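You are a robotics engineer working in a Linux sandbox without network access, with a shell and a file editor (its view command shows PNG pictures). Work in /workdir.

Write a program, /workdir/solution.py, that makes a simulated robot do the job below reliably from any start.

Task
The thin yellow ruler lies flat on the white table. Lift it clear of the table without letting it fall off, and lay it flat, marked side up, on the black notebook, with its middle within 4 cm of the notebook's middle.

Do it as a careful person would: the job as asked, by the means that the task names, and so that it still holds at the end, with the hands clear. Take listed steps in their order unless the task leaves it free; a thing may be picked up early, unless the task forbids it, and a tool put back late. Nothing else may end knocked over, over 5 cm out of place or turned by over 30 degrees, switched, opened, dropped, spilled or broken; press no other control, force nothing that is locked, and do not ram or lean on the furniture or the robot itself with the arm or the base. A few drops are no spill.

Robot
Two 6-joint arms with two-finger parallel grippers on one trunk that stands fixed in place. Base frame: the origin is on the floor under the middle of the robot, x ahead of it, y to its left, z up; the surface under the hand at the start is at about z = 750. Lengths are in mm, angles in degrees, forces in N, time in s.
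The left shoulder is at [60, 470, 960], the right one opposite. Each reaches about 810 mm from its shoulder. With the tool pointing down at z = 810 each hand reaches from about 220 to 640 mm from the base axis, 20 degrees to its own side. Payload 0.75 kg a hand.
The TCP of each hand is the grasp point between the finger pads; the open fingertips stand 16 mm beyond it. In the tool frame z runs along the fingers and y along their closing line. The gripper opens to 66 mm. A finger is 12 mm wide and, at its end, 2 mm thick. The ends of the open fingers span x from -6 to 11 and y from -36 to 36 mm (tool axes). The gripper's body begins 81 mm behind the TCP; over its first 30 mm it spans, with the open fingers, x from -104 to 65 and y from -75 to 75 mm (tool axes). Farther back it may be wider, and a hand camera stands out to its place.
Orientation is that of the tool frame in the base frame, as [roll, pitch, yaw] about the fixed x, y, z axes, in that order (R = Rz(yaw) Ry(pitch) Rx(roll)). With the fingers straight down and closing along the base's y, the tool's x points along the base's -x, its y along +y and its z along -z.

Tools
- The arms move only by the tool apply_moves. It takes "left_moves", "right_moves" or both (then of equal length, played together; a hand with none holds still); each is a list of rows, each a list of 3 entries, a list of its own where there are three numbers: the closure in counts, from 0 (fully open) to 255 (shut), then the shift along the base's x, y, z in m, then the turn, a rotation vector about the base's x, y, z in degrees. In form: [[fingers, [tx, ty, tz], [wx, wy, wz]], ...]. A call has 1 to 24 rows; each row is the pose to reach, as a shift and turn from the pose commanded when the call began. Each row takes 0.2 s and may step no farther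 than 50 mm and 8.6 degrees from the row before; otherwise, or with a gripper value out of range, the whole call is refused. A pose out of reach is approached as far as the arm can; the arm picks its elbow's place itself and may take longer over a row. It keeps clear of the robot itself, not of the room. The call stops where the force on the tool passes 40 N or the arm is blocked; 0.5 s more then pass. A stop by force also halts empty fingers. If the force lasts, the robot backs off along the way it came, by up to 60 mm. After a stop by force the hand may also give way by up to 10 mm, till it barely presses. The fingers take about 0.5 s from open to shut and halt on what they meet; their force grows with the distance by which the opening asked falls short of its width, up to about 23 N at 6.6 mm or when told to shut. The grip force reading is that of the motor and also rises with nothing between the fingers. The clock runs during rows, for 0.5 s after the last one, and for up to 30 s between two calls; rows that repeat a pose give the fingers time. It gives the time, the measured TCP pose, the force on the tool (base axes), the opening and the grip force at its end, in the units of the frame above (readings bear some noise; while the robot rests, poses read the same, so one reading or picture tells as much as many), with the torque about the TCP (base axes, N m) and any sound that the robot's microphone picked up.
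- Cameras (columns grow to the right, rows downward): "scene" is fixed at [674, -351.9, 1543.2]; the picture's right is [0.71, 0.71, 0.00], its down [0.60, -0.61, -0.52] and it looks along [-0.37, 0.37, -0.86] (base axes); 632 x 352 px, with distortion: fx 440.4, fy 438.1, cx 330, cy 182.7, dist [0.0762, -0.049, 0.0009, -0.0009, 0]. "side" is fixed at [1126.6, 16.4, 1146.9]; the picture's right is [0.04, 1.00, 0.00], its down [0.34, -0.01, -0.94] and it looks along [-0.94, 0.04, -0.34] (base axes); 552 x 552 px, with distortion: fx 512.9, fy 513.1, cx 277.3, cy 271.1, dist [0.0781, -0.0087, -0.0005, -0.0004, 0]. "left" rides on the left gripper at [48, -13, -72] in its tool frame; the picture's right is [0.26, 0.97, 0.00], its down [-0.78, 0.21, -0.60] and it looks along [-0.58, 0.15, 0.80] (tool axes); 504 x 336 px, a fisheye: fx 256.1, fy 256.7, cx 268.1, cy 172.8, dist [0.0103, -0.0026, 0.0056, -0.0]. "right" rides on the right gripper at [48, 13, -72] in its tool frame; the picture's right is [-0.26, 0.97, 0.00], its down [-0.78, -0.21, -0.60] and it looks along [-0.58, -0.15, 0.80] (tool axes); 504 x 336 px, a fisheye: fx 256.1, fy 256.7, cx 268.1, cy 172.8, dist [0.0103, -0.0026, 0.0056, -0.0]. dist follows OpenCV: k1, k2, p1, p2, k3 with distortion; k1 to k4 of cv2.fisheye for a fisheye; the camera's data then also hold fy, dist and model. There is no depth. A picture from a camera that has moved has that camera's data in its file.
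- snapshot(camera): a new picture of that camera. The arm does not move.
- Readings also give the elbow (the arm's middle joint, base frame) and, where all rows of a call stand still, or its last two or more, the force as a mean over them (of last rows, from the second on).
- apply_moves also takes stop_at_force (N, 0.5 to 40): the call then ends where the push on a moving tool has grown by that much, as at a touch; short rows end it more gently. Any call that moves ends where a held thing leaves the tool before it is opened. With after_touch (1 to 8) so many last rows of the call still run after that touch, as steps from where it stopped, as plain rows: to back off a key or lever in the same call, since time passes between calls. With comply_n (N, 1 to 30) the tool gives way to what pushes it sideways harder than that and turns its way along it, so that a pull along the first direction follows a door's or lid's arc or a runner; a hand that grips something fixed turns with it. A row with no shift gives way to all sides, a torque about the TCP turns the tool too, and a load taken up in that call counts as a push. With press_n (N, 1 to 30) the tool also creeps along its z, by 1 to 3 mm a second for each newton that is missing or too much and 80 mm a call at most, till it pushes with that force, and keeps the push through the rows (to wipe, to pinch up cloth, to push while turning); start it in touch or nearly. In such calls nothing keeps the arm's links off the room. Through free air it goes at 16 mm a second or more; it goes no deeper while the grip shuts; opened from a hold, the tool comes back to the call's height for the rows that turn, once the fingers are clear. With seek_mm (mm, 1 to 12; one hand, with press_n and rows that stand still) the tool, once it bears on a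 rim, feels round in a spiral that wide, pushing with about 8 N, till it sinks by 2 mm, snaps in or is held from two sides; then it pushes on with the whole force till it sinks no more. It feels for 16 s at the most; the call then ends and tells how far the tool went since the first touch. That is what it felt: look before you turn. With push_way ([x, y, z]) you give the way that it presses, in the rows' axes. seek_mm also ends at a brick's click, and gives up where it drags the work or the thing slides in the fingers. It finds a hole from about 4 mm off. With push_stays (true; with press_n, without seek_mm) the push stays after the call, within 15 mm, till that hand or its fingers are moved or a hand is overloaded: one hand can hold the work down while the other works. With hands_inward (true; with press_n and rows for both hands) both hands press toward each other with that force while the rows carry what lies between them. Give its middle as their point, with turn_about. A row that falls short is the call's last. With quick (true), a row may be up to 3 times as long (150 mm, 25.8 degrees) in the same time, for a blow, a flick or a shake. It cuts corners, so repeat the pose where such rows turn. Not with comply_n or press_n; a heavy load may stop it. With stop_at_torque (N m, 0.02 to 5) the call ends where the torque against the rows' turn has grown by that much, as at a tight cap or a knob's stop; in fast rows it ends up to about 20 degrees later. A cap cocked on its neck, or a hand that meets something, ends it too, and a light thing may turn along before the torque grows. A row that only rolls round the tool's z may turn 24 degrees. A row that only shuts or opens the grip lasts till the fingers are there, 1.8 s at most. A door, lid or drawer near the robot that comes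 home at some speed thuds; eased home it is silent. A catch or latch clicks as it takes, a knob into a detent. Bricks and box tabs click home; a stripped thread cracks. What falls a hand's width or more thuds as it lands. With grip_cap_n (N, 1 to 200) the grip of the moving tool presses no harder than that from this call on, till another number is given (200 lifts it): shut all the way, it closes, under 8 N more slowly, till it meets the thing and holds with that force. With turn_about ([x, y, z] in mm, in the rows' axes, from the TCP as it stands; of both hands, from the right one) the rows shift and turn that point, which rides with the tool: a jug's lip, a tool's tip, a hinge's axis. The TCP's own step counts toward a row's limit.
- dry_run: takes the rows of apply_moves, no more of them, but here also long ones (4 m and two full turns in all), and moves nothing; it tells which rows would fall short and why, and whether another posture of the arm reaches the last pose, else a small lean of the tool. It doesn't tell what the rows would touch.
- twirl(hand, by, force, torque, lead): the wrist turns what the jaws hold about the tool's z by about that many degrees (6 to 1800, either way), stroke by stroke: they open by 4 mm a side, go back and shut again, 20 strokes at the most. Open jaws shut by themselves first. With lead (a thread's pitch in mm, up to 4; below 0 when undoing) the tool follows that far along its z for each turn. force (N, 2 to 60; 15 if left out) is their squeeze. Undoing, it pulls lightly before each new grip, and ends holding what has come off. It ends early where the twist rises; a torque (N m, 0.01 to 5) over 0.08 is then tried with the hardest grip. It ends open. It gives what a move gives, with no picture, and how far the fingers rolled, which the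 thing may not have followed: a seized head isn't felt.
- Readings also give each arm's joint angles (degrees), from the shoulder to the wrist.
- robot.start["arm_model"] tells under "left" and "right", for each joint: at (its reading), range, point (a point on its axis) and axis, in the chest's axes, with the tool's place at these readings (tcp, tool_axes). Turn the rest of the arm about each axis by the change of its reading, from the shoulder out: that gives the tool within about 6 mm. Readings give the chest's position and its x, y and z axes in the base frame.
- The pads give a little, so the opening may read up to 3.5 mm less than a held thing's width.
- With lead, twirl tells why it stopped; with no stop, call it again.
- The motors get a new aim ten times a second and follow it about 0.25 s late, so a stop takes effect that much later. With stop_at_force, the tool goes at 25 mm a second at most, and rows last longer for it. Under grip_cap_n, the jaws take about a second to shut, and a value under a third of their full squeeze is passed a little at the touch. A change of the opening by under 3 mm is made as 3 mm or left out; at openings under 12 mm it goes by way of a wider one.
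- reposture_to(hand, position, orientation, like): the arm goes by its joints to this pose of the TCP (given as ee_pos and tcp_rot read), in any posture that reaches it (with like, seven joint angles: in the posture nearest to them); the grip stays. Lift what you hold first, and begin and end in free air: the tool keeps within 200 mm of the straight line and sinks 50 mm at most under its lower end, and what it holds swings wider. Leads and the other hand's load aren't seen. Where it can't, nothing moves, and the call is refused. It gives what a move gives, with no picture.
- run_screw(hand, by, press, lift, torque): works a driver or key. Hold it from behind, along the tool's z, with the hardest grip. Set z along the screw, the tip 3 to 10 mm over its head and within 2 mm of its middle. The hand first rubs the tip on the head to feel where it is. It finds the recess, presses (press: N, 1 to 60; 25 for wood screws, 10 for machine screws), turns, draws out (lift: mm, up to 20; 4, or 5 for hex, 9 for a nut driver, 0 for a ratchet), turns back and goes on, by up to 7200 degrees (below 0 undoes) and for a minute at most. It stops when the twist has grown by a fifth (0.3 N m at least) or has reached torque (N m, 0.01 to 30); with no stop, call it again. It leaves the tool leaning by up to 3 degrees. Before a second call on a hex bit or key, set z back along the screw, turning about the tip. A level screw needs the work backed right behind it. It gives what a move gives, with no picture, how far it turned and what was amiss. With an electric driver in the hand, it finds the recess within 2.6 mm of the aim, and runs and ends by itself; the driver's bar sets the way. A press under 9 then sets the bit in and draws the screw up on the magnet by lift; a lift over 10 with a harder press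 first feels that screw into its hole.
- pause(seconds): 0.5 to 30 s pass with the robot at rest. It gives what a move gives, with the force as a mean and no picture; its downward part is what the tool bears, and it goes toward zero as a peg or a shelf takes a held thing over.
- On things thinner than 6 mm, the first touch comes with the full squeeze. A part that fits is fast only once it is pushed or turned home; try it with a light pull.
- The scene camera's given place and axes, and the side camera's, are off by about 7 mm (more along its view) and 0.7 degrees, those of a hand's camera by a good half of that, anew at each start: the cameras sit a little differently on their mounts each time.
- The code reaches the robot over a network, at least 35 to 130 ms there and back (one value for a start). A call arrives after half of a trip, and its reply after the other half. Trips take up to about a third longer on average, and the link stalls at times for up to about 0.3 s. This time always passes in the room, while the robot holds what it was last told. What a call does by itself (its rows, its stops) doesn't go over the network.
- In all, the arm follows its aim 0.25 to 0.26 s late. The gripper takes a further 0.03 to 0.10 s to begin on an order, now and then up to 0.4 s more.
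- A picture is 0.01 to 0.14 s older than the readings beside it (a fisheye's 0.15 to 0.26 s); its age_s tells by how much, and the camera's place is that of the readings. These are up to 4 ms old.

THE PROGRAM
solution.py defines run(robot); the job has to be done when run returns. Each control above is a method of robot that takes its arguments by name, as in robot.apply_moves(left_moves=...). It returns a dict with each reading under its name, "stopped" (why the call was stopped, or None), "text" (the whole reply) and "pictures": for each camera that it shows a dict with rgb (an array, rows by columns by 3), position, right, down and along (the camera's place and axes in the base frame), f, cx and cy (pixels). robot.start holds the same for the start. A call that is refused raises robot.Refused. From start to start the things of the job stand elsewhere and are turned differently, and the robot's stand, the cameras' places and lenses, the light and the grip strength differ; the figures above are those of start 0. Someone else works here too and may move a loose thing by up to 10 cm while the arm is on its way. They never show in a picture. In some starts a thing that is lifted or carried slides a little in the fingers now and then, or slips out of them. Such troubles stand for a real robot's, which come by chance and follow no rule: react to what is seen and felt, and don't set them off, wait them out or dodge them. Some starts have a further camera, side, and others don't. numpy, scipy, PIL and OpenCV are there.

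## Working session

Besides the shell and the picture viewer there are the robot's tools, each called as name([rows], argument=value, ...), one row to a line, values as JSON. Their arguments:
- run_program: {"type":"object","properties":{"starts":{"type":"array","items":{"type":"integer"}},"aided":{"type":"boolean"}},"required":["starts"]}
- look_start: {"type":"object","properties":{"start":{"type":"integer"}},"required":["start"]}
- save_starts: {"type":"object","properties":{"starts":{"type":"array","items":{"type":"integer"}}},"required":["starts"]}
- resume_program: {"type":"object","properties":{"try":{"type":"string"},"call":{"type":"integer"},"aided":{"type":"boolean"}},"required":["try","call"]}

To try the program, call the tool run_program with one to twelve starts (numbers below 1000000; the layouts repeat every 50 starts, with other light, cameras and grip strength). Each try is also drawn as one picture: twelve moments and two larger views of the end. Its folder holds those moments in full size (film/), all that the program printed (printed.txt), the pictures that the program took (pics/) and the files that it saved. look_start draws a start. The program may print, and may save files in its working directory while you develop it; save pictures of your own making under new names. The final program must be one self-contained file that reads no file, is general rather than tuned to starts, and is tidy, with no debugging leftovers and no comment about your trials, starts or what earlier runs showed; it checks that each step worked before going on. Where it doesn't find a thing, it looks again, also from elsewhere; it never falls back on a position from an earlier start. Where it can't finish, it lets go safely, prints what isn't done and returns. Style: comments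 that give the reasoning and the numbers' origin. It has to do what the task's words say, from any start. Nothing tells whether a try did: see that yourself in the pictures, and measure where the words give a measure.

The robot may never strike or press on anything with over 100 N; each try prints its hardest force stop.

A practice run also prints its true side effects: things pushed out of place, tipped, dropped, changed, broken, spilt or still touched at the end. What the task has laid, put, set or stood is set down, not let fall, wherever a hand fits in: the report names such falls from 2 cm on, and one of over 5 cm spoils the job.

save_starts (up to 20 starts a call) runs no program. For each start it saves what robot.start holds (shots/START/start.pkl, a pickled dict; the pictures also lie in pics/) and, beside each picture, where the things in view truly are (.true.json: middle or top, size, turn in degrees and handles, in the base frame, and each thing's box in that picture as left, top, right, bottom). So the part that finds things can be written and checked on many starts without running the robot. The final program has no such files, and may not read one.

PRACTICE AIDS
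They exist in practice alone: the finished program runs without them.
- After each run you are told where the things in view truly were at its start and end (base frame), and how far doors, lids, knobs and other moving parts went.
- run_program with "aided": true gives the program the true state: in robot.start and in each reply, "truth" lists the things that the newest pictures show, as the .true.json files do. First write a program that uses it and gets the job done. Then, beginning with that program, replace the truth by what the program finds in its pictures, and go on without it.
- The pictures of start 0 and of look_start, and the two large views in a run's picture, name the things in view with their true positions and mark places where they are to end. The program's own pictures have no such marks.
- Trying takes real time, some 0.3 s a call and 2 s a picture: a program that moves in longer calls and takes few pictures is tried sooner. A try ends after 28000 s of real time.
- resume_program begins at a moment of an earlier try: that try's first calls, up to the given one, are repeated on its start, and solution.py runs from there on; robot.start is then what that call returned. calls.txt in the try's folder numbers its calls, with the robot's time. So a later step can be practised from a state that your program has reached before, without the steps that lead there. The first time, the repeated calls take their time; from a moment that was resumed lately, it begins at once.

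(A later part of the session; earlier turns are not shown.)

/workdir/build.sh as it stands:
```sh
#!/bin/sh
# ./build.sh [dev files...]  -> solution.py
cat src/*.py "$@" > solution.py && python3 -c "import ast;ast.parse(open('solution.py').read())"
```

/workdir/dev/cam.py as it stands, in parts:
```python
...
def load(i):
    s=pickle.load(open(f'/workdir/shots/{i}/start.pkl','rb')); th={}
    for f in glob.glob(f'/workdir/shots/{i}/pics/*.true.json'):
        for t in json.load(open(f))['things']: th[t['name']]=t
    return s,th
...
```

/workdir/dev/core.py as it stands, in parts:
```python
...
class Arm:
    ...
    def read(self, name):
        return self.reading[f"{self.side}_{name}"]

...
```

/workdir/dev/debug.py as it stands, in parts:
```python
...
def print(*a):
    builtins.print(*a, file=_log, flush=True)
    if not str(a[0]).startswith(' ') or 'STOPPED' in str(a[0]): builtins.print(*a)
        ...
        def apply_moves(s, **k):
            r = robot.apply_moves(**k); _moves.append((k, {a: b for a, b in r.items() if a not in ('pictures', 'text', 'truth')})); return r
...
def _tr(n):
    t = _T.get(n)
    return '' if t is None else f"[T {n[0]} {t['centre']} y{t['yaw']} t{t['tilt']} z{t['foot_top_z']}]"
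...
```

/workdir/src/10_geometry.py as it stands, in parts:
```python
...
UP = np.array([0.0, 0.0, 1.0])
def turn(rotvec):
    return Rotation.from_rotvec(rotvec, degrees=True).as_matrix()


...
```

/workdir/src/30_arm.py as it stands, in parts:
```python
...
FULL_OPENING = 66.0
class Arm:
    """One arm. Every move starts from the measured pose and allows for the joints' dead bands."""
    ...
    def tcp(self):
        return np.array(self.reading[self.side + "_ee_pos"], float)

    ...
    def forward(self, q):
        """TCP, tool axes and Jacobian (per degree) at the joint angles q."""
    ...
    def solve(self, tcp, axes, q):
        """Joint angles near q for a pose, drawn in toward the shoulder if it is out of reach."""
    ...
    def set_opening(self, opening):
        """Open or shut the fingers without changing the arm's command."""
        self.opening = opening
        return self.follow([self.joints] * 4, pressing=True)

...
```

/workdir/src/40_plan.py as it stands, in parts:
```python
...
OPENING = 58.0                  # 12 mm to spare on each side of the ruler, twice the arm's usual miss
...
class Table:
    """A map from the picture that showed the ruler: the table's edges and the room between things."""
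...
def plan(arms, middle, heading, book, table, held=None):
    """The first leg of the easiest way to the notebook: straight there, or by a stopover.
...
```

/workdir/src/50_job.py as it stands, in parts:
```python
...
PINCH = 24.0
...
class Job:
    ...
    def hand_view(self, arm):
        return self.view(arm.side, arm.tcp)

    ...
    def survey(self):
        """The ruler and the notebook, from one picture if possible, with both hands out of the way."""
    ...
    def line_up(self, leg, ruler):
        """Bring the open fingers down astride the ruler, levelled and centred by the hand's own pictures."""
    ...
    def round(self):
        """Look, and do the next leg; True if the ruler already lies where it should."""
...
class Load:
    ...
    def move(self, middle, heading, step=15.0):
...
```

run_program(starts=[2,1,3,4,6,11], aided=true)

```text
start 2: the program ran to its end; ended at 84 s after 65 calls; force stops 0; side effects: none; picture: runs/008_start2/film.png
truly, at the start (base frame, mm): ruler middle [486.0, 245.0, 751.0], turned 112.0 degrees; notebook middle [554.0, -110.0, 756.0], turned 106.0 degrees; pencil middle [420.0, 528.0, 754.0], turned 90.0 degrees; top muslin square middle [746.0, 204.0, 757.0], its own corners [[867.0, 104.0, 757.0], [873.0, 318.0, 757.0], [636.0, 316.0, 758.0], [604.0, 74.0, 756.0]], 100% lying open; muslin square middle [745.0, 205.0, 756.0], its own corners [[867.0, 85.0, 753.0], [876.0, 327.0, 761.0], [628.0, 326.0, 754.0], [602.0, 78.0, 756.0]], 100% lying open; muslin square middle [749.0, 207.0, 754.0], its own corners [[883.0, 86.0, 753.0], [881.0, 337.0, 753.0], [621.0, 330.0, 752.0], [603.0, 74.0, 752.0]], 100% lying open; muslin square middle [752.0, 213.0, 751.0], its own corners [[899.0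, 101.0, 751.0], [887.0, 328.0, 751.0], [623.0, 340.0, 751.0], [593.0, 79.0, 752.0]], 100% lying open; muslin square middle [755.0, 207.0, 755.0], its own corners [[882.0, 99.0, 755.0], [898.0, 319.0, 755.0], [633.0, 339.0, 754.0], [602.0, 69.0, 752.0]], 100% lying open; muslin square middle [756.0, 211.0, 753.0], its own corners [[895.0, 92.0, 752.0], [884.0, 339.0, 752.0], [632.0, 340.0, 753.0], [605.0, 70.0, 752.0]], 100% lying open; muslin square middle [759.0, 215.0, 753.0], its own corners [[893.0, 100.0, 753.0], [899.0, 329.0, 751.0], [649.0, 340.0, 753.0], [591.0, 88.0, 751.0]], 100% lying open; muslin square middle [759.0, 211.0, 750.0], its own corners [[903.0, 93.0, 750.0], [895.0, 336.0, 750.0], [634.0, 340.0, 750.0], [597.0, 73.0, 751.0]], 100% lying open; muslin square middle [762.0, 207.0, 752.0], its own corners [[892.0, 88.0, 752.0], [902.0, 332.0, 750.0], [643.0, 336.0, 752.0], [606.0, 71.0, 751.0]], 100% lying open
truly, at the end (base frame, mm): ruler middle [563.0, -105.0, 764.0], turned 16.0 degrees; notebook middle [553.0, -103.0, 756.0], turned 106.0 degrees; pencil middle [420.0, 528.0, 754.0], turned 90.0 degrees
Done: the ruler lies on the notebook.

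start 1: the program ran to its end; ended at 111 s after 84 calls; force stops 0; side effects: none; picture: runs/008_start1/film.png
truly, at the start (base frame, mm): ruler middle [474.0, 130.0, 751.0], turned -129.0 degrees; notebook middle [431.0, -191.0, 756.0], turned -94.0 degrees
truly, at the end (base frame, mm): ruler middle [450.0, -192.0, 764.0], turned -178.0 degrees; notebook middle [431.0, -197.0, 756.0], turned -94.0 degrees; pencil middle [362.0, 550.0, 754.0], turned 90.0 degrees
Starting afresh: the fingers missed the ruler's edges
Done: the ruler lies on the notebook.

start 3: the program ran to its end; ended at 43 s after 31 calls; force stops 0; side effects: none; picture: runs/008_start3/film.png
truly, at the start (base frame, mm): ruler middle [491.0, 249.0, 751.0], turned 118.0 degrees; notebook middle [452.0, -64.0, 756.0], turned 66.0 degrees; top muslin square middle [746.0, 204.0, 757.0], its own corners [[867.0, 104.0, 757.0], [873.0, 318.0, 757.0], [636.0, 316.0, 758.0], [604.0, 74.0, 756.0]], 100% lying open; muslin square middle [745.0, 205.0, 756.0], its own corners [[867.0, 85.0, 753.0], [876.0, 327.0, 761.0], [628.0, 326.0, 754.0], [602.0, 78.0, 756.0]], 100% lying open; muslin square middle [749.0, 207.0, 754.0], its own corners [[883.0, 86.0, 753.0], [881.0, 337.0, 753.0], [621.0, 330.0, 752.0], [603.0, 74.0, 752.0]], 100% lying open; muslin square middle [752.0, 213.0, 751.0], its own corners [[899.0, 101.0, 751.0], [887.0, 328.0, 751.0], [623.0, 340.0, 751.0], [593.0, 79.0, 752.0]], 100% lying open; muslin square middle [755.0, 207.0, 755.0], its own corners [[882.0, 99.0, 755.0], [898.0, 319.0, 755.0], [633.0, 339.0, 754.0], [602.0, 69.0, 752.0]], 100% lying open
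truly, at the end (base frame, mm): ruler middle [454.0, -60.0, 764.0], turned 138.0 degrees; notebook middle [449.0, -70.0, 756.0], turned 67.0 degrees; pencil middle [340.0, 600.0, 754.0], turned 90.0 degrees
Done: the ruler lies on the notebook.

start 4: the program ran to its end; ended at 80 s after 60 calls; force stops 0; side effects: none; picture: runs/008_start4/film.png
truly, at the start (base frame, mm): ruler middle [335.0, 172.0, 751.0], turned 148.0 degrees; notebook middle [373.0, -103.0, 756.0], turned -31.0 degrees; pencil middle [320.0, 489.0, 754.0], turned 90.0 degrees; top muslin square middle [646.0, 154.0, 757.0], its own corners [[767.0, 53.0, 757.0], [773.0, 268.0, 757.0], [536.0, 266.0, 758.0], [504.0, 24.0, 756.0]], 100% lying open; muslin square middle [645.0, 155.0, 756.0], its own corners [[767.0, 35.0, 753.0], [776.0, 277.0, 761.0], [528.0, 276.0, 754.0], [502.0, 27.0, 756.0]], 100% lying open; muslin square middle [649.0, 157.0, 754.0], its own corners [[783.0, 35.0, 753.0], [782.0, 287.0, 753.0], [521.0, 279.0, 752.0], [503.0, 23.0, 752.0]], 100% lying open; muslin square middle [652.0, 162.0, 751.0], its own corners [[799.0, 50.0, 751.0], [787.0, 277.0, 751.0], [523.0, 290.0, 751.0], [493.0, 29.0, 752.0]], 100% lying open; muslin square middle [656.0, 157.0, 755.0], its own corners [[782.0, 49.0, 755.0], [799.0, 269.0, 755.0], [533.0, 288.0, 754.0], [502.0, 19.0, 752.0]], 100% lying open; muslin square middle [656.0, 161.0, 753.0], its own corners [[795.0, 42.0, 752.0], [784.0, 289.0, 752.0], [532.0, 290.0, 753.0], [505.0, 20.0, 752.0]], 100% lying open; muslin square middle [660.0, 165.0, 753.0], its own corners [[793.0, 50.0, 753.0], [799.0, 279.0, 751.0], [549.0, 290.0, 753.0], [491.0, 38.0, 751.0]], 100% lying open; muslin square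 middle [662.0, 157.0, 752.0], its own corners [[792.0, 37.0, 752.0], [802.0, 282.0, 750.0], [543.0, 286.0, 752.0], [506.0, 20.0, 751.0]], 100% lying open
truly, at the end (base frame, mm): ruler middle [381.0, -97.0, 764.0], turned 69.0 degrees; notebook middle [373.0, -103.0, 756.0], turned -31.0 degrees; pencil middle [320.0, 489.0, 754.0], turned 90.0 degrees
Done: the ruler lies on the notebook.

start 6: the program ran to its end; ended at 96 s after 74 calls; force stops 1, the hardest at 44 N; side effects: none; picture: runs/008_start6/film.png
truly, at the start (base frame, mm): ruler middle [379.0, 225.0, 751.0], turned -66.0 degrees; notebook middle [420.0, -103.0, 756.0], turned -162.0 degrees; top muslin square middle [696.0, 154.0, 757.0], its own corners [[817.0, 53.0, 757.0], [823.0, 268.0, 757.0], [586.0, 266.0, 758.0], [554.0, 24.0, 756.0]], 100% lying open; muslin square middle [695.0, 155.0, 756.0], its own corners [[817.0, 35.0, 753.0], [826.0, 277.0, 761.0], [578.0, 276.0, 754.0], [552.0, 27.0, 756.0]], 100% lying open; pencil middle [454.0, 550.0, 754.0], turned 90.0 degrees; muslin square middle [699.0, 157.0, 754.0], its own corners [[833.0, 35.0, 753.0], [832.0, 287.0, 753.0], [571.0, 279.0, 752.0], [553.0, 23.0, 752.0]], 100% lying open; muslin square middle [702.0, 162.0, 751.0], its own corners [[849.0, 50.0, 751.0], [837.0, 277.0, 751.0], [573.0, 290.0, 751.0], [543.0, 29.0, 752.0]], 100% lying open; muslin square middle [706.0, 157.0, 755.0], its own corners [[832.0, 49.0, 755.0], [849.0, 269.0, 755.0], [583.0, 288.0, 754.0], [552.0, 19.0, 752.0]], 100% lying open; muslin square middle [706.0, 161.0, 753.0], its own corners [[845.0, 42.0, 752.0], [834.0, 289.0, 752.0], [582.0, 290.0, 753.0], [555.0, 20.0, 752.0]], 100% lying open; muslin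 square middle [710.0, 165.0, 753.0], its own corners [[843.0, 50.0, 753.0], [849.0, 279.0, 751.0], [599.0, 290.0, 753.0], [541.0, 38.0, 751.0]], 100% lying open; muslin square middle [712.0, 157.0, 752.0], its own corners [[842.0, 37.0, 752.0], [852.0, 282.0, 750.0], [593.0, 286.0, 752.0], [556.0, 20.0, 751.0]], 100% lying open
truly, at the end (base frame, mm): ruler middle [419.0, -104.0, 764.0], turned -68.0 degrees; notebook middle [428.0, -98.0, 756.0], turned -162.0 degrees; pencil middle [454.0, 550.0, 754.0], turned 90.0 degrees
  STOPPED stopped in row 1 (left hand): the force on the tool passed its limit at 44 N (the readings are from after the stop); the commanded pose is now the measured one [399.2 292.8 765.9] [3.3, 0.3, 2.0]
Done: the ruler lies on the notebook.

start 11: the program ran to its end; ended at 91 s after 65 calls; force stops 1, the hardest at 45 N; side effects: none; picture: runs/008_start11/film.png
truly, at the start (base frame, mm): ruler middle [389.0, 222.0, 751.0], turned -140.0 degrees; notebook middle [635.0, -101.0, 756.0], turned -64.0 degrees; top muslin square middle [696.0, 154.0, 757.0], its own corners [[817.0, 54.0, 757.0], [823.0, 268.0, 757.0], [586.0, 266.0, 758.0], [554.0, 24.0, 756.0]], 100% lying open; muslin square middle [695.0, 155.0, 756.0], its own corners [[817.0, 35.0, 753.0], [826.0, 277.0, 761.0], [578.0, 276.0, 754.0], [552.0, 28.0, 756.0]], 100% lying open; muslin square middle [699.0, 157.0, 754.0], its own corners [[833.0, 36.0, 753.0], [831.0, 287.0, 753.0], [571.0, 280.0, 752.0], [553.0, 24.0, 752.0]], 100% lying open; muslin square middle [706.0, 157.0, 755.0], its own corners [[832.0, 49.0, 755.0], [848.0, 269.0, 755.0], [583.0, 289.0, 754.0], [552.0, 19.0, 752.0]], 100% lying open; muslin square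 middle [702.0, 163.0, 751.0], its own corners [[849.0, 51.0, 751.0], [837.0, 278.0, 751.0], [573.0, 290.0, 751.0], [543.0, 29.0, 752.0]], 100% lying open; muslin square middle [706.0, 161.0, 753.0], its own corners [[845.0, 42.0, 752.0], [834.0, 289.0, 752.0], [582.0, 290.0, 753.0], [555.0, 20.0, 752.0]], 100% lying open; muslin square middle [710.0, 165.0, 753.0], its own corners [[843.0, 50.0, 753.0], [849.0, 279.0, 751.0], [599.0, 290.0, 753.0], [541.0, 38.0, 751.0]], 100% lying open; pencil middle [439.0, 550.0, 754.0], turned 90.0 degrees; muslin square middle [709.0, 161.0, 750.0], its own corners [[853.0, 43.0, 750.0], [845.0, 286.0, 750.0], [584.0, 290.0, 750.0], [547.0, 23.0, 751.0]], 100% lying open; muslin square middle [712.0, 157.0, 752.0], its own corners [[842.0, 38.0, 752.0], [852.0, 282.0, 750.0], [593.0, 286.0, 752.0], [556.0, 20.0, 751.0]], 100% lying open
truly, at the end (base frame, mm): ruler middle [636.0, -96.0, 764.0], turned -154.0 degrees; notebook middle [633.0, -96.0, 756.0], turned -65.0 degrees
  STOPPED stopped in row 1 (left hand): the force on the tool passed its limit at 45 N (the readings are from after the stop); the commanded pose is now the measured one [382.7 226.5 765.9] [-2.2, 1.3, -1.1]
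Done: the ruler lies on the notebook.
```

```bash
cd /workdir; for s in 1 2 3 4 6 11; do echo "== $s"; grep -E "touch|opening|STOP|afresh" runs/008_start$s/log.txt | cut -c1-130; done
cat > dev/t_slack.py <<'E'
import sys,pickle,types; 
exec(''.join(open('src/'+f).read() for f in('10_geometry.py','20_vision.py','30_arm.py')))
np.set_printoptions(precision=2,suppress=True,linewidth=200,sign=' ',floatmode='fixed')
def records(d):
    start,moves=pickle.load(open(d+'/moves.pkl','rb')); rob=types.SimpleNamespace(start=start); out=[]
    for side in('left','right'):
        arm=Arm(rob,side); P,A=arm.tcp,arm.axes; qc=arm.joints
        for k,r in moves:
            if side+'_moves' not in k: continue
            q0=arm.joints; qs=[qc]
            for g,t,w in k[side+'_moves']: qs.append(arm.solve(P+np.array(t)*1000,turn(w)@A,qs[-1]))
            P,A=P+np.array(t)*1000,turn(w)@A; qc=qs[-1]; arm.reading=r
            if r['stopped']: P,A,qc=arm.tcp,arm.axes,arm.joints
            J=arm.forward(arm.joints)[2]; tau=J[:3].T@np.array(r[side+'_contact_force'])/17.453+J[3:].T@np.array(r[side+'_moment'])
            out.append(dict(side=side,cmd=np.array(qs),q0=q0,q=arm.joints,tcp=arm.tcp,tau=tau,g=g,stopped=r['stopped'],w=arm.width,F=r[side+'_contact_force']))
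    return out
if __name__=='__main__':
    for r in records(sys.argv[1]):
        if r['side']==sys.argv[2]: print(f"z{r['tcp'][2]:6.1f} g{r['g']:3d} dq",(r['q']-r['q0']).clip(-9,9),'slack',r['cmd'][-1]-r['q'],'tau',r['tau'][:4])
E
python3 dev/t_slack.py runs/008_start2 right
```

```text
== 1
  touch True [768.  768.4 769.3] F [-1.5, 0.1, -3.0]
  opening 24.0 -> 23.9 z 769.7 F [-0.3, 0.9, -4.0] t 20.2
  opening 58.0 -> 58.0 z 770.1 F [-0.3, 0.2, -3.6] t 21.8
Starting afresh: the fingers missed the ruler's edges
  touch True [772.4 770.4 766.8 764.5 764.4] F [-13.1, 10.6, 10.4]
  opening 24.0 -> 33.1 z 764.3 F [-7.1, 4.7, 9.9] t 43.5
  touch True [775.4 772.3 769.  766.3 764.3 763.2] F [2.0, -3.6, 9.7]
  opening 58.0 -> 57.0 z 763.7 F [8.2, -11.0, 8.0] t 58.7
  touch True [777.3 772.9 771.2 766.5 765.9] F [0.7, -1.3, 7.2]
  opening 24.0 -> 33.1 z 765.8 F [-7.8, -11.0, 6.4] t 80.2
  touch True [804.2 801.1 798.8 796.2 793.7 790.3 787.3 784.2 781.1 779.9 779.8] F [-2.0, -0.2, 10.5]
  opening 58.0 -> 57.8 z 780.1 F [-4.6, -2.9, 8.2] t 103.8
== 2
  touch True [773.8 769.9 766.9 766.8] F [-1.1, 1.6, 12.3]
  opening 24.0 -> 32.8 z 766.6 F [5.2, 0.6, 9.7] t 17.7
  touch True [775.5 773.1 770.1 767.  766.5] F [1.8, -1.7, 9.1]
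  opening 58.0 -> 57.3 z 766.6 F [3.3, -4.8, 3.1] t 33.3
  touch True [780.4 777.4 774.7 771.6 768.4 764.8 764.4] F [-7.8, -8.8, 9.6]
  opening 24.0 -> 32.8 z 764.1 F [-14.0, -20.6, 7.2] t 55.9
  touch True [803.1 802.4 799.1 795.3 792.7 791.6 789.4 786.1 782.8 780.4 778.  777.5] F [5.9, 5.1, 6.3]
  opening 58.0 -> 57.7 z 777.4 F [1.4, -0.1, 8.0] t 76.7
== 3
  touch True [787.6 784.2 780.6 778.  774.  772.1 772. ] F [-8.4, 3.7, 13.9]
  opening 24.0 -> 32.8 z 771.7 F [-13.6, 6.6, 11.3] t 20.3
  touch True [785.6 785.3 785.3] F [-4.6, 5.7, 9.5]
  opening 58.0 -> 57.5 z 785.4 F [6.4, -6.5, 10.4] t 35.9
== 4
  touch True [784.  780.9 777.8 775.  771.7 767.9 766.3 766.2] F [-0.6, 0.4, 16.4]
  opening 24.0 -> 33.0 z 766.0 F [-1.0, 7.4, 17.3] t 20.9
  touch True [774.8 772.2 769.2 766.1 765.7] F [-1.1, 1.2, 9.6]
  opening 58.0 -> 55.8 z 765.8 F [-4.3, 2.0, 17.0] t 38.6
  touch True [779.3 776.3 772.5 771.4 769.6 769.6] F [-1.2, -4.7, 10.5]
  opening 24.0 -> 33.0 z 769.4 F [-1.9, -7.4, 7.7] t 60.3
  touch True [819.1 819.5 819.7] F [-6.3, -6.8, 4.6]
  opening 58.0 -> 57.9 z 819.7 F [-2.9, -3.8, 4.5] t 73.9
== 6
  touch True [784.9 781.9 778.8 776.  773.1 770.4 767.1 766.  765.9] F [0.0, 1.7, 19.0]
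  STOPPED stopped in row 1 (left hand): the force on the tool passed its limit at 44 N (the readings are from after the stop); the
  opening 24.0 -> 35.7 z 765.9 F [3.3, 0.3, 2.0] t 24.5
  opening 58.0 -> 57.7 z 766.0 F [6.9, -2.3, 1.0] t 26.1
  touch True [766.  765.8 765.7] F [4.2, -0.2, 15.7]
  opening 24.0 -> 33.1 z 765.4 F [-6.8, 3.1, 14.2] t 29.3
  touch True [776.4 773.7 770.9 767.6 765.7 765.6] F [1.3, -0.3, 13.0]
  opening 58.0 -> 57.7 z 765.8 F [0.8, -1.1, 0.4] t 48.5
  touch True [767.7 767.6 767.5] F [-5.7, -13.3, 12.3]
  opening 24.0 -> 32.8 z 767.4 F [5.1, 15.2, 10.5] t 70.8
  touch True [805.6 803.9 800.2 797.9 795.5 792.7 789.7 788.4 788.3] F [0.0, -3.3, 10.5]
  opening 58.0 -> 57.4 z 788.4 F [1.8, -0.5, 10.5] t 89.9
== 11
  touch True [777.7 775.7 772.7 769.4 766.3 766.2] F [-0.3, -0.4, 13.3]
  STOPPED stopped in row 1 (left hand): the force on the tool passed its limit at 45 N (the readings are from after the stop); the
  opening 24.0 -> 32.9 z 765.9 F [-2.2, 1.3, -1.1] t 20.8
  opening 58.0 -> 57.9 z 766.0 F [-2.7, 2.9, 0.0] t 22.5
  touch True [766.  766.  765.9] F [-3.1, 2.2, 10.3]
  opening 24.0 -> 32.9 z 765.7 F [-3.9, 3.6, 14.0] t 25.9
  touch True [780.1 776.6 774.  769.3 766.5 765.1 765.1] F [-7.1, 7.0, 13.1]
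  opening 58.0 -> 57.9 z 765.2 F [1.6, -2.5, 0.2] t 41.4
  touch True [771.8 771.7 771.7] F [-2.6, -7.0, 18.2]
  opening 24.0 -> 32.9 z 771.4 F [-10.5, -14.5, 13.2] t 62.2
  touch True [796.8 795.3 792.6 790.7 787.2 785.  784.9] F [-9.9, -7.0, 7.6]
  opening 58.0 -> 57.8 z 785.3 F [-18.7, -13.9, 7.1] t 83.2
z1014.0 g  0 dq [-9.00 -9.00  9.00  0.74 -3.27 -9.00] slack [ 0.74 -1.24  1.61 -1.11 -1.52  0.98] tau [ 0.41 -0.20 -4.87  0.29]
z 831.6 g 31 dq [ 9.00  9.00 -9.00 -4.23 -9.00  9.00] slack [ 0.38  0.88 -1.58 -1.29 -0.08  1.13] tau [-0.79  2.82  7.18 -0.00]
z 802.5 g 31 dq [-1.82  2.86 -0.22  3.02 -1.19 -7.69] slack [ 0.23  0.80 -1.33 -1.37  0.04  1.07] tau [ 0.50  2.59  5.94  0.05]
z 780.4 g 31 dq [-0.07  2.13  0.29  0.10 -2.92 -0.68] slack [ 0.29  1.24 -1.62 -1.48  0.78  1.04] tau [ 0.57 -3.52 -2.67  0.25]
z 777.4 g 31 dq [ 0.01  0.24  0.10 -0.00 -0.24  0.02] slack [ 0.27  1.28 -1.70 -1.48  0.72  1.03] tau [ 0.43 -2.71 -1.36  0.15]
z 774.7 g 31 dq [-0.03  0.34 -0.14  0.01 -0.21 -0.03] slack [ 0.30  1.23 -1.53 -1.49  0.62  1.07] tau [ 0.46 -3.50 -2.52  0.19]
z 771.6 g 31 dq [ 0.01  0.24  0.13 -0.00 -0.26  0.01] slack [ 0.29  1.29 -1.65 -1.50  0.59  1.07] tau [ 0.58 -3.30 -2.03  0.23]
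z 768.4 g 31 dq [-0.02  0.37 -0.09  0.01 -0.28 -0.03] slack [ 0.31  1.22 -1.56 -1.51  0.57  1.10] tau [ 0.11 -3.16 -1.75  0.11]
z 764.8 g 31 dq [ 0.01  0.28  0.16 -0.01 -0.44  0.02] slack [ 0.30  1.24 -1.73 -1.51  0.72  1.09] tau [ 0.80 -2.92 -1.79  0.28]
z 764.4 g 31 dq [-0.00  0.08 -0.07  0.00 -0.01 -0.00] slack [ 0.30  1.47 -1.67 -1.51  0.43  1.10] tau [ 0.67 -3.34  0.61  0.15]
z 764.1 g162 dq [-0.11  0.06 -0.06 -0.30  0.01 -0.01] slack [ 0.41  1.41 -1.61 -1.21  0.43  1.11] tau [-0.37  0.19  4.77 -0.08]
z 769.1 g162 dq [ 0.11 -0.42 -0.34 -0.56  1.58  1.20] slack [ 0.47 -1.69 -1.38 -1.27  0.68  1.04] tau [ 0.06 -0.71 -6.16  0.09]
z 794.7 g162 dq [-0.01 -3.03  0.86  0.36  2.36 -0.44] slack [ 0.18 -2.17 -0.43 -0.96  0.23  0.77] tau [ 0.71  0.95 -4.53  0.07]
z 802.7 g162 dq [-8.82 -5.13  8.80 -4.10 -4.42  9.00] slack [ 0.17 -1.81 -0.72 -1.36  0.37  1.48] tau [ 0.63  0.24 -5.52  0.09]
z 812.1 g162 dq [-9.00  0.58 -2.85 -3.34  2.28  9.00] slack [ 0.22  0.92 -1.59 -1.37  0.65  1.22] tau [-0.69  3.46  7.58  0.14]
z 803.1 g162 dq [-0.04  1.77 -1.97  0.09  1.66 -0.25] slack [ 0.11  0.87 -1.70 -0.74  0.83  0.78] tau [-0.19  2.87  7.37  0.23]
z 802.4 g162 dq [-0.01  0.08 -0.02 -0.00 -0.06  0.00] slack [ 0.12  1.04 -1.59 -0.77  0.57  0.84] tau [ 0.06  0.79  3.95  0.11]
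z 799.1 g162 dq [-0.01  0.33 -0.00  0.01 -0.23  0.02] slack [ 0.13  0.97 -1.49 -0.82  0.45  0.89] tau [-0.53  0.73  3.98  0.03]
z 795.3 g162 dq [ 0.00  0.37  0.01  0.00 -0.29  0.04] slack [ 0.12  0.86 -1.41 -0.86  0.40  0.91] tau [-0.53  0.75  3.85 -0.01]
z 792.7 g162 dq [-0.02  0.30 -0.07  0.01 -0.24 -0.09] slack [ 0.14  0.82 -1.26 -0.91  0.30  1.07] tau [-0.55  0.61  3.89  0.06]
z 791.6 g162 dq [ 0.03  0.15  0.00 -0.11 -0.55  0.22] slack [ 0.11  0.93 -1.19 -0.83  0.52  0.91] tau [-0.01 -2.16 -0.73  0.02]
z 789.4 g162 dq [-0.03  0.28 -0.11  0.10 -0.21 -0.07] slack [ 0.14  0.92 -1.00 -0.98  0.39  1.05] tau [ 0.16 -2.12 -0.43  0.07]
z 786.1 g162 dq [-0.02  0.29  0.12 -0.08 -0.50  0.08] slack [ 0.15  0.91 -1.06 -0.93  0.57  1.03] tau [-0.02 -1.98 -0.64  0.01]
z 782.8 g162 dq [-0.02  0.29  0.04  0.05 -0.15 -0.02] slack [ 0.17  0.89 -1.05 -1.02  0.39  1.11] tau [ 0.08 -1.07  0.48  0.10]
z 780.4 g162 dq [ 0.01  0.27 -0.01 -0.12 -0.44  0.12] slack [ 0.16  0.90 -0.99 -0.94  0.52  1.05] tau [ 0.29 -2.33 -1.33  0.10]
z 778.0 g162 dq [ 0.02  0.18  0.15 -0.12 -0.40  0.23] slack [ 0.14  1.00 -1.10 -0.85  0.60  0.88] tau [-0.10 -2.57 -1.45 -0.01]
z 777.5 g162 dq [-0.04  0.06  0.03  0.07 -0.34 -0.16] slack [ 0.18  1.24 -1.10 -0.96  0.62  1.11] tau [ 0.51 -4.88 -4.02  0.06]
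z 777.4 g 31 dq [-0.24  0.02  0.01 -0.14 -0.08  0.34] slack [ 0.42  1.22 -1.11 -0.82  0.70  0.77] tau [-0.48 -4.81 -2.69 -0.24]
z 794.1 g 31 dq [ 0.07 -1.42 -0.77  0.27  3.12 -0.09] slack [ 0.35 -1.91 -1.64 -0.73  0.91  0.37] tau [-0.50  5.51  3.40  0.04]
z 872.7 g 31 dq [ 0.03 -4.51 -6.72  0.83  9.00 -1.70] slack [ 0.32 -2.05 -1.14 -0.66  0.66  0.23] tau [ 0.29  4.23  1.63  0.20]
z1036.1 g 31 dq [-9.00 -9.00  9.00  9.00  9.00 -9.00] slack [ 0.75 -1.17  1.59 -1.40 -1.07  0.83] tau [ 0.09 -0.45 -4.99  0.23]
```

```bash
cd /workdir; tail -12 runs/008_start4/log.txt | cut -c1-170; cat > dev/e4.py <<'E'

def _press(arm, n, rows, closures=None):
    c = round(255 * (1 - arm.opening / FULL_OPENING))
    rr = [[c, [0, 0, 0], [0, 0, 0]]] * rows + [[k, [0, 0, 0], [0, 0, 0]] for k in (closures or [])]
    p = arm.tcp; t = arm.reading['time_s']
    arm.reading = arm.robot.apply_moves(**{arm.side + '_moves': rr}, press_n=n, push_way=[0, 0, -1]); arm.slack = np.zeros(6)
    print(f'  press {n} rows {rows}+{closures}', arm.tcp - p, 'z', arm.tcp[2], 'F', arm.reading[arm.side + '_contact_force'], 'w', arm.width, arm.reading['stopped'], f"dt {arm.reading['time_s']-t:.1f}")
def _exp(robot):
    job = Job(robot); first = True
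    for mode, n in [('A', 2), ('B', 2), ('A', 1), ('B', 1), ('A', 4), ('B', 4)]:
        ruler, book = job.survey() if first else (ruler, book)
        if first: leg = plan(job.arms, ruler.middle, ruler.heading, book, Table(ruler, book))
        arm = leg.grasp.arm
        seen, heading = job.line_up(leg, ruler); print(' == mode', mode, n, 'z', arm.tcp[2])
        if mode == 'A':
            _press(arm, n, 14)
            if first: print(' ', arm.reading['text'][:700])
            _press(arm, n, 5)
            arm.set_opening(PINCH)
        else:
            _press(arm, n, 14, [162] * 5); arm.opening = PINCH
        first = False
        p = arm.tcp; arm.move(p + 45 * UP, arm.axes); job.hand_view(arm); print('  lifted', arm.tcp - p, arm.width, _tr('ruler'))
        _press(arm, n, 24); _press(arm, n, 5); job.hand_view(arm); print('  down', _tr('ruler'))
        arm.set_opening(OPENING); arm.move(arm.tcp + 70 * UP, arm.axes)
_run = _exp
E
./build.sh dev/debug.py dev/e4.py
```

```text
  carried [ 374.8 -110.7  800. ] h60 miss [-2.5  1.8 11.7] w 33.0
  in hand [10.1  0.  14.5] -> [ 8.6 -3.1 15.1] swing [-0.1  0.  -0.4] at [ 378.3 -110.9  799.9] [T r [375.0, -102.0, 799.0] y69.0 t3 z[791.0, 807.0]]
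  book  right None [T n [373.0, -103.0, 756.0] y-31.0 t0 z[750.0, 763.0]]
  ruler scene [ 365.6 -109.8  788.6] h69.9 tilt[2.2 2. ] [9 3 6 7]  [T r [375.0, -102.0, 799.0] y69.0 t3 z[791.0, 807.0]]
  book  scene [ 374.9 -103.7  763. ] h60.2 tilt[-2.6 -0.1] [7 5 8 8] [T n [373.0, -103.0, 756.0] y-31.0 t0 z[750.0, 763.0]]
 plan right lean 20 short 0 h 60 -> [ 387.5 -104.7  763. ] 60.0 final
  carried [ 381.2 -109.4  801.9] h60 miss [ 2.9  1.5 11. ] w 33.0
  touch True [819.1 819.5 819.7] F [-6.3, -6.8, 4.6]
  opening 58.0 -> 57.9 z 819.7 F [-2.9, -3.8, 4.5] t 73.9
  ruler scene [ 370.1 -105.1  752.6] h69.3 tilt[-0.3  0.9] [9 9 9 9]  [T r [381.0, -97.0, 764.0] y69.0 t0 z[763.0, 766.0]]
  book  scene [ 375.5 -104.1  763. ] h60.2 tilt[-2.5 -0. ] [7 7 9 9] [T n [373.0, -103.0, 756.0] y-31.0 t0 z[750.0, 763.0]]
Done: the ruler lies on the notebook.
```

run_program(starts=[1,6], aided=true)

```text
start 1: the program ran to its end; ended at 150 s after 93 calls; force stops 0; side effects: none; picture: runs/009_start1/film.png
truly, at the start (base frame, mm): ruler middle [474.0, 130.0, 751.0], turned -129.0 degrees; notebook middle [431.0, -191.0, 756.0], turned -94.0 degrees
truly, at the end (base frame, mm): ruler middle [471.0, 124.0, 751.0], turned -132.0 degrees; notebook middle [431.0, -191.0, 756.0], turned -94.0 degrees; top muslin square middle [746.0, 154.0, 757.0], its own corners [[867.0, 53.0, 757.0], [873.0, 268.0, 757.0], [636.0, 266.0, 758.0], [604.0, 24.0, 756.0]], 100% lying open; muslin square middle [745.0, 155.0, 756.0], its own corners [[867.0, 35.0, 753.0], [876.0, 277.0, 761.0], [628.0, 276.0, 754.0], [602.0, 27.0, 756.0]], 100% lying open; muslin square middle [749.0, 157.0, 754.0], its own corners [[883.0, 35.0, 753.0], [882.0, 287.0, 753.0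], [621.0, 279.0, 752.0], [603.0, 23.0, 752.0]], 100% lying open; muslin square middle [752.0, 162.0, 751.0], its own corners [[899.0, 50.0, 751.0], [887.0, 277.0, 751.0], [623.0, 290.0, 751.0], [593.0, 29.0, 752.0]], 100% lying open; muslin square middle [756.0, 157.0, 755.0], its own corners [[882.0, 49.0, 755.0], [899.0, 269.0, 755.0], [633.0, 288.0, 754.0], [602.0, 19.0, 752.0]], 100% lying open; muslin square middle [756.0, 161.0, 753.0], its own corners [[895.0, 42.0, 752.0], [884.0, 289.0, 752.0], [632.0, 290.0, 753.0], [605.0, 20.0, 752.0]], 100% lying open; muslin square middle [760.0, 165.0, 753.0], its own corners [[893.0, 50.0, 753.0], [899.0, 279.0, 751.0], [649.0, 290.0, 753.0], [591.0, 38.0, 751.0]], 100% lying open; muslin square middle [759.0, 161.0, 750.0], its own corners [[903.0, 42.0, 750.0], [895.0, 285.0, 750.0], [634.0, 290.0, 750.0], [597.0, 22.0, 751.0]], 100% lying open; muslin square middle [762.0, 157.0, 752.0], its own corners [[892.0, 37.0, 752.0], [902.0, 282.0, 750.0], [643.0, 286.0, 752.0], [606.0, 20.0, 751.0]], 100% lying open; pencil middle [362.0, 550.0, 754.0], turned 90.0 degrees

start 6: the program ran to its end; ended at 149 s after 93 calls; force stops 0; side effects: none; picture: runs/009_start6/film.png
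truly, at the start (base frame, mm): ruler middle [379.0, 225.0, 751.0], turned -66.0 degrees; notebook middle [420.0, -103.0, 756.0], turned -162.0 degrees; top muslin square middle [696.0, 154.0, 757.0], its own corners [[817.0, 53.0, 757.0], [823.0, 268.0, 757.0], [586.0, 266.0, 758.0], [554.0, 24.0, 756.0]], 100% lying open; muslin square middle [695.0, 155.0, 756.0], its own corners [[817.0, 35.0, 753.0], [826.0, 277.0, 761.0], [578.0, 276.0, 754.0], [552.0, 27.0, 756.0]], 100% lying open; pencil middle [454.0, 550.0, 754.0], turned 90.0 degrees; muslin square middle [699.0, 157.0, 754.0], its own corners [[833.0, 35.0, 753.0], [832.0, 287.0, 753.0], [571.0, 279.0, 752.0], [553.0, 23.0, 752.0]], 100% lying open; muslin square middle [702.0, 162.0, 751.0], its own corners [[849.0, 50.0, 751.0], [837.0, 277.0, 751.0], [573.0, 290.0, 751.0], [543.0, 29.0, 752.0]], 100% lying open; muslin square middle [706.0, 157.0, 755.0], its own corners [[832.0, 49.0, 755.0], [849.0, 269.0, 755.0], [583.0, 288.0, 754.0], [552.0, 19.0, 752.0]], 100% lying open; muslin square middle [706.0, 161.0, 753.0], its own corners [[845.0, 42.0, 752.0], [834.0, 289.0, 752.0], [582.0, 290.0, 753.0], [555.0, 20.0, 752.0]], 100% lying open; muslin square middle [710.0, 165.0, 753.0], its own corners [[843.0, 50.0, 753.0], [849.0, 279.0, 751.0], [599.0, 290.0, 753.0], [541.0, 38.0, 751.0]], 100% lying open; muslin square middle [712.0, 157.0, 752.0], its own corners [[842.0, 37.0, 752.0], [852.0, 282.0, 750.0], [593.0, 286.0, 752.0], [556.0, 20.0, 751.0]], 100% lying open
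truly, at the end (base frame, mm): ruler middle [390.0, 206.0, 751.0], turned -65.0 degrees; notebook middle [420.0, -103.0, 756.0], turned -162.0 degrees; top muslin square middle [696.0, 154.0, 757.0], its own corners [[817.0, 53.0, 757.0], [823.0, 268.0, 757.0], [586.0, 266.0, 758.0], [554.0, 24.0, 756.0]], 100% lying open; muslin square middle [695.0, 155.0, 756.0], its own corners [[817.0, 35.0, 753.0], [826.0, 277.0, 761.0], [578.0, 276.0, 754.0], [552.0, 27.0, 756.0]], 100% lying open; muslin square middle [702.0, 162.0, 751.0], its own corners [[849.0, 50.0, 751.0], [837.0, 277.0, 751.0], [573.0, 290.0, 751.0], [543.0, 29.0, 752.0]], 100% lying open; muslin square middle [699.0, 157.0, 754.0], its own corners [[833.0, 35.0, 753.0], [832.0, 287.0, 753.0], [571.0, 279.0, 752.0], [553.0, 23.0, 752.0]], 100% lying open; muslin square middle [706.0, 157.0, 755.0], its own corners [[832.0, 49.0, 755.0], [849.0, 269.0, 755.0], [583.0, 288.0, 754.0], [552.0, 19.0, 752.0]], 100% lying open; muslin square middle [706.0, 161.0, 753.0], its own corners [[845.0, 42.0, 752.0], [834.0, 289.0, 752.0], [582.0, 290.0, 753.0], [555.0, 20.0, 752.0]], 100% lying open; muslin square middle [710.0, 165.0, 753.0], its own corners [[843.0, 50.0, 753.0], [849.0, 279.0, 751.0], [599.0, 290.0, 753.0], [541.0, 38.0, 751.0]], 100% lying open; muslin square middle [712.0, 157.0, 752.0], its own corners [[842.0, 37.0, 752.0], [852.0, 282.0, 750.0], [593.0, 286.0, 752.0], [556.0, 20.0, 751.0]], 100% lying open; pencil middle [454.0, 550.0, 754.0], turned 90.0 degrees
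```

```bash
cd /workdir; for s in 1 6; do grep -vE "^  (ruler|book)" runs/009_start$s/log.txt | cut -c1-190; done
```

```text
 plan left lean 0 short 0 h 50 -> [420.   40.  752.6] 30.0 stop
 == mode A 2 z 769.0
  press 2 rows 14+None [ 0.7 -0.5 -4.3] z 764.7 F [0.3, -0.8, 8.7] w 56.8 None dt 3.9
  time_s: 19.2
left_ee_pos: [466.0, 129.5, 764.7]
left_tcp_rot: [179.6, 2.9, -133.0]
left_contact_force: [0.3, -0.8, 8.7]
left_mean force: [-0.78, 0.75, 7.47]
left_moment: [-0.18, -0.06, 0.05]
left_gripper_width: 56.8
left_gripper_force: 0.1
left_joint angles: [41.1, 49.8, 0.0, 68.8, -3.2, 61.7, 89.6]
left_elbow: [262.2, 294.0, 1108.0]
right_ee_pos: [336.7, -400.3, 1011.5]
right_tcp_rot: [178.8, 0.2, -150.3]
right_contact_force: [7.5, 2.4, 0.1]
right_mean force: [7.69, 2.37, 0.58]
right_moment: [-0.06, 0.19, -0.01]
right_gripper_width: 65.9
right_gripper_force: 0.1
right_joint angles: [13.3, -12.9, 0.0, 113.4, 1.2, 79.8, -16.6]
right_elbow: [51.0, -471.9, 1265.9]
left joints allow a turn about
  press 2 rows 5+None [-0.1  0.   0. ] z 764.7 F [-1.0, -0.1, 7.9] w 57.0 None dt 1.6
  opening 24.0 -> 33.1 z 764.5 F [5.0, -4.1, 6.3] t 22.4
  lifted [-3.6  2.2 30.6] 33.1 [T r [464.0, 137.0, 782.0] y-130.0 t2 z[780.0, 785.0]]
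  press 2 rows 24+None [  6.5  -5.9 -16.3] z 778.8 F [2.8, -2.0, 5.0] w 33.1 None dt 5.5
  press 2 rows 5+None [-0.6  0.4 -9.3] z 769.5 F [0.4, 0.5, 4.6] w 33.1 None dt 1.7
  down [T r [471.0, 131.0, 756.0] y-130.0 t1 z[754.0, 759.0]]
  opening 58.0 -> 58.1 z 769.0 F [-2.4, 2.1, 2.9] t 33.0
 == mode B 2 z 778.3
  press 2 rows 14+[162, 162, 162, 162, 162] [  0.9  -1.8 -14.1] z 764.2 F [-4.1, 4.0, 7.7] w 33.1 None dt 5.0
  lifted [-1.9  0.7 31.4] 33.1 [T r [465.0, 134.0, 783.0] y-131.0 t0 z[781.0, 785.0]]
  press 2 rows 24+None [  6.8  -6.2 -17.5] z 778.1 F [2.9, -2.3, 4.9] w 33.1 None dt 5.5
  press 2 rows 5+None [-0.5  0.3 -8.2] z 769.9 F [2.7, -1.8, 5.8] w 33.1 None dt 1.6
  down [T r [472.0, 129.0, 757.0] y-130.0 t2 z[755.0, 760.0]]
  opening 58.0 -> 58.1 z 769.3 F [-2.3, 1.6, 5.2] t 55.4
 == mode A 1 z 780.0
  press 1 rows 14+None [  0.3  -0.9 -11.8] z 768.2 F [-2.0, 2.8, 5.0] w 58.1 None dt 3.9
  press 1 rows 5+None [-0.1  0.  -3.5] z 764.7 F [-2.4, 2.2, 6.2] w 58.1 None dt 1.6
  opening 24.0 -> 33.1 z 764.5 F [-6.8, 5.6, 7.0] t 69.0
  lifted [-2.5  1.3 32. ] 33.1 [T r [466.0, 133.0, 784.0] y-131.0 t1 z[781.0, 786.0]]
  press 1 rows 24+None [ 5.9 -5.  -0.1] z 796.4 F [5.5, -4.5, 2.4] w 33.1 None dt 5.5
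  press 1 rows 5+None [ 0.9 -1.1 -0.6] z 795.8 F [2.7, -1.5, 4.5] w 33.1 None dt 1.6
  down [T r [474.0, 126.0, 783.0] y-131.0 t2 z[780.0, 785.0]]
  opening 58.0 -> 58.1 z 795.0 F [2.8, -2.4, 4.4] t 79.6
 == mode B 1 z 777.0
  press 1 rows 14+[162, 162, 162, 162, 162] [ 1.5 -2.2 -9.6] z 767.4 F [-8.0, 7.4, 6.8] w 24.3 None dt 5.0
  lifted [-2.3  1.  33.1] 24.1 [T r [471.0, 128.0, 751.0] y-131.0 t0 z[750.0, 753.0]]
  press 1 rows 24+None [ 5.  -4.5 -0.6] z 799.9 F [5.9, -5.1, 2.2] w 24.1 None dt 5.5
  press 1 rows 5+None [ 1.  -1.2 -0.5] z 799.4 F [3.7, -2.8, 5.1] w 24.1 None dt 1.7
  down [T r [471.0, 128.0, 751.0] y-131.0 t0 z[750.0, 753.0]]
  opening 58.0 -> 58.1 z 798.8 F [3.3, -2.5, 4.0] t 101.8
 == mode A 4 z 779.1
  press 4 rows 14+None [  1.   -1.  -14.4] z 764.7 F [-1.0, 2.2, 8.0] w 59.1 None dt 3.8
  press 4 rows 5+None [0. 0. 0.] z 764.7 F [-6.8, 7.0, 9.4] w 59.1 None dt 1.6
  opening 24.0 -> 33.1 z 764.5 F [-1.3, 1.5, 11.0] t 115.6
  lifted [-2.6  1.4 29.1] 33.1 [T r [465.0, 132.0, 781.0] y-132.0 t1 z[778.0, 783.0]]
  press 4 rows 24+None [  7.   -7.1 -28.8] z 764.8 F [5.8, -3.9, 10.2] w 33.1 None dt 5.5
  press 4 rows 5+None [0.  0.  0.1] z 764.9 F [5.4, -3.6, 9.2] w 33.1 None dt 1.7
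  down [T r [473.0, 125.0, 752.0] y-131.0 t2 z[750.0, 754.0]]
  opening 58.0 -> 56.6 z 765.9 F [6.6, -5.6, 6.1] t 126.1
 == mode B 4 z 777.8
  press 4 rows 14+[162, 162, 162, 162, 162] [ -0.9  -0.3 -13.6] z 764.2 F [-0.5, 1.2, 9.8] w 33.1 None dt 5.0
  lifted [-4.1  0.7 29.4] 33.1 [T r [463.0, 131.0, 781.0] y-132.0 t1 z[778.0, 784.0]]
  press 4 rows 24+None [  7.2  -5.9 -28.8] z 764.8 F [-0.1, 0.2, 9.8] w 33.1 None dt 5.5
  press 4 rows 5+None [0.  0.1 0. ] z 764.8 F [-0.1, -0.1, 9.0] w 33.1 None dt 1.7
  down [T r [471.0, 124.0, 752.0] y-132.0 t2 z[750.0, 754.0]]
  opening 58.0 -> 57.4 z 765.3 F [5.4, -5.4, 7.6] t 148.4
 plan left lean 0 short 0 h -65 -> [360.  100.  752.6] -140.0 stop
 == mode A 2 z 782.7
  press 2 rows 14+None [ -0.4   0.  -14.1] z 768.6 F [3.7, -1.5, 4.6] w 58.0 None dt 3.8
  time_s: 17.6
left_ee_pos: [376.8, 224.9, 768.6]
left_tcp_rot: [178.2, 0.7, 115.4]
left_contact_force: [3.7, -1.5, 4.6]
left_mean force: [3.06, -1.45, 5.84]
left_moment: [0.16, 0.33, 0.08]
left_gripper_width: 58.0
left_gripper_force: 0.1
left_joint angles: [38.4, 29.0, 0.0, 109.7, -2.0, 40.0, -24.7]
left_elbow: [214.9, 346.8, 1193.9]
right_ee_pos: [336.3, -401.5, 1013.7]
right_tcp_rot: [178.7, -0.5, -149.9]
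right_contact_force: [5.3, 2.9, -0.7]
right_mean force: [6.7, 2.26, -0.39]
right_moment: [-0.05, -0.18, -0.03]
right_gripper_width: 66.1
right_gripper_force: 0.1
right_joint angles: [13.1, -12.7, 0.0, 112.8, 1.1, 80.8, -17.2]
right_elbow: [52.0, -472.0, 1265.9]
left joints allow a turn abo
  press 2 rows 5+None [ 0.1  0.2 -2.7] z 765.9 F [1.9, -0.1, 12.1] w 58.0 None dt 1.6
  opening 24.0 -> 32.8 z 765.3 F [-7.9, 1.9, 14.2] t 20.8
  lifted [-3.6  3.4 33. ] 32.8 [T r [370.0, 226.0, 784.0] y-65.0 t1 z[780.0, 788.0]]
  press 2 rows 24+None [ 7.5 -7.1 -6.4] z 791.9 F [0.4, -1.2, 5.3] w 32.8 None dt 5.5
  press 2 rows 5+None [ 0.1  0.  -5.2] z 786.7 F [1.3, -2.9, 5.0] w 32.8 None dt 1.5
  down [T r [378.0, 218.0, 773.0] y-66.0 t2 z[766.0, 779.0]]
  opening 58.0 -> 58.0 z 786.6 F [0.1, 0.1, 0.7] t 31.5
 == mode B 2 z 783.9
  press 2 rows 14+[162, 162, 162, 162, 162] [  0.   -0.4 -15.1] z 768.8 F [-2.5, 3.8, 11.4] w 23.8 None dt 5.0
  lifted [-4.2  2.  33.8] 23.8 [T r [377.0, 220.0, 751.0] y-65.0 t0 z[750.0, 753.0]]
  press 2 rows 24+None [ 6.8 -6.4 -7. ] z 795.6 F [0.1, 0.4, 5.9] w 23.8 None dt 5.5
  press 2 rows 5+None [ 0.4 -0.6 -4.9] z 790.7 F [4.0, -2.6, 5.7] w 23.8 None dt 1.6
  down [T r [377.0, 220.0, 751.0] y-65.0 t0 z[750.0, 753.0]]
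  opening 58.0 -> 58.0 z 790.6 F [1.0, 0.2, -0.2] t 53.5
 == mode A 1 z 783.4
  press 1 rows 14+None [-0.4  0.1 -7.1] z 776.3 F [3.1, -2.4, 6.1] w 58.0 None dt 3.7
  press 1 rows 5+None [-0.1  0.2 -2.2] z 774.1 F [3.0, -2.5, 5.8] w 58.0 None dt 1.6
  opening 24.0 -> 23.8 z 771.9 F [-2.6, 3.1, 3.1] t 66.8
  lifted [-3.3  2.8 35.6] 23.8 [T r [377.0, 220.0, 751.0] y-65.0 t0 z[750.0, 753.0]]
  press 1 rows 24+None [ 4.5 -5.2  0.6] z 808.1 F [4.3, -3.7, 1.5] w 23.8 None dt 5.5
  press 1 rows 5+None [ 0.9 -1.2 -0.2] z 807.9 F [3.5, -4.1, 3.2] w 23.8 None dt 1.5
  down [T r [377.0, 220.0, 751.0] y-65.0 t0 z[750.0, 753.0]]
  opening 58.0 -> 58.0 z 807.8 F [-0.7, 1.1, 1.3] t 77.6
 == mode B 1 z 782.4
  press 1 rows 14+[162, 162, 162, 162, 162] [ -1.6   1.  -10.3] z 772.1 F [0.5, -0.1, 5.5] w 23.8 None dt 4.9
  lifted [-2.6  1.8 36.3] 23.8 [T r [377.0, 220.0, 751.0] y-65.0 t0 z[750.0, 753.0]]
  press 1 rows 24+None [ 5.5 -4.5  0.9] z 809.3 F [1.0, -1.9, 3.2] w 23.8 None dt 5.5
  press 1 rows 5+None [ 0.4 -0.7 -0.1] z 809.2 F [-1.6, 0.4, 3.8] w 23.8 None dt 1.6
  down [T r [377.0, 220.0, 751.0] y-65.0 t0 z[750.0, 753.0]]
  opening 58.0 -> 58.0 z 809.2 F [-0.8, 0.4, 0.3] t 100.1
 == mode A 4 z 783.6
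  press 4 rows 14+None [  1.7  -1.7 -17.8] z 765.8 F [-4.0, 5.6, 13.3] w 58.0 None dt 3.7
  press 4 rows 5+None [0. 0. 0.] z 765.8 F [-4.2, 5.0, 11.3] w 58.0 None dt 1.6
  opening 24.0 -> 32.8 z 765.7 F [-7.6, 3.6, 10.3] t 113.6
  lifted [-0.4  1.2 35.9] 32.8 [T r [374.0, 219.0, 787.0] y-65.0 t1 z[785.0, 790.0]]
  press 4 rows 24+None [  6.7  -6.5 -33.3] z 768.3 F [0.6, -0.2, 6.1] w 32.8 None dt 5.5
  press 4 rows 5+None [ 0.4 -0.1 -2.1] z 766.2 F [-1.2, 2.1, 13.0] w 32.8 None dt 1.6
  down [T r [381.0, 212.0, 752.0] y-65.0 t1 z[750.0, 754.0]]
  opening 58.0 -> 58.0 z 766.6 F [-1.4, 0.8, 1.1] t 124.4
 == mode B 4 z 783.8
  press 4 rows 14+[162, 162, 162, 162, 162] [ -1.4  -4.7 -18.3] z 765.5 F [-6.3, 0.7, 11.0] w 32.8 None dt 4.9
  lifted [ 2.3  3.1 35.1] 32.8 [T r [381.0, 213.0, 787.0] y-65.0 t1 z[783.0, 790.0]]
  press 4 rows 24+None [  7.9  -7.  -34.3] z 766.3 F [1.9, -1.8, 8.8] w 32.8 None dt 5.5
  press 4 rows 5+None [ 0.   0.1 -0.1] z 766.2 F [-1.0, -0.4, 11.3] w 32.8 None dt 1.6
  down [T r [390.0, 206.0, 752.0] y-65.0 t1 z[750.0, 754.0]]
  opening 58.0 -> 58.0 z 766.8 F [-1.4, 1.0, -0.2] t 146.7
```

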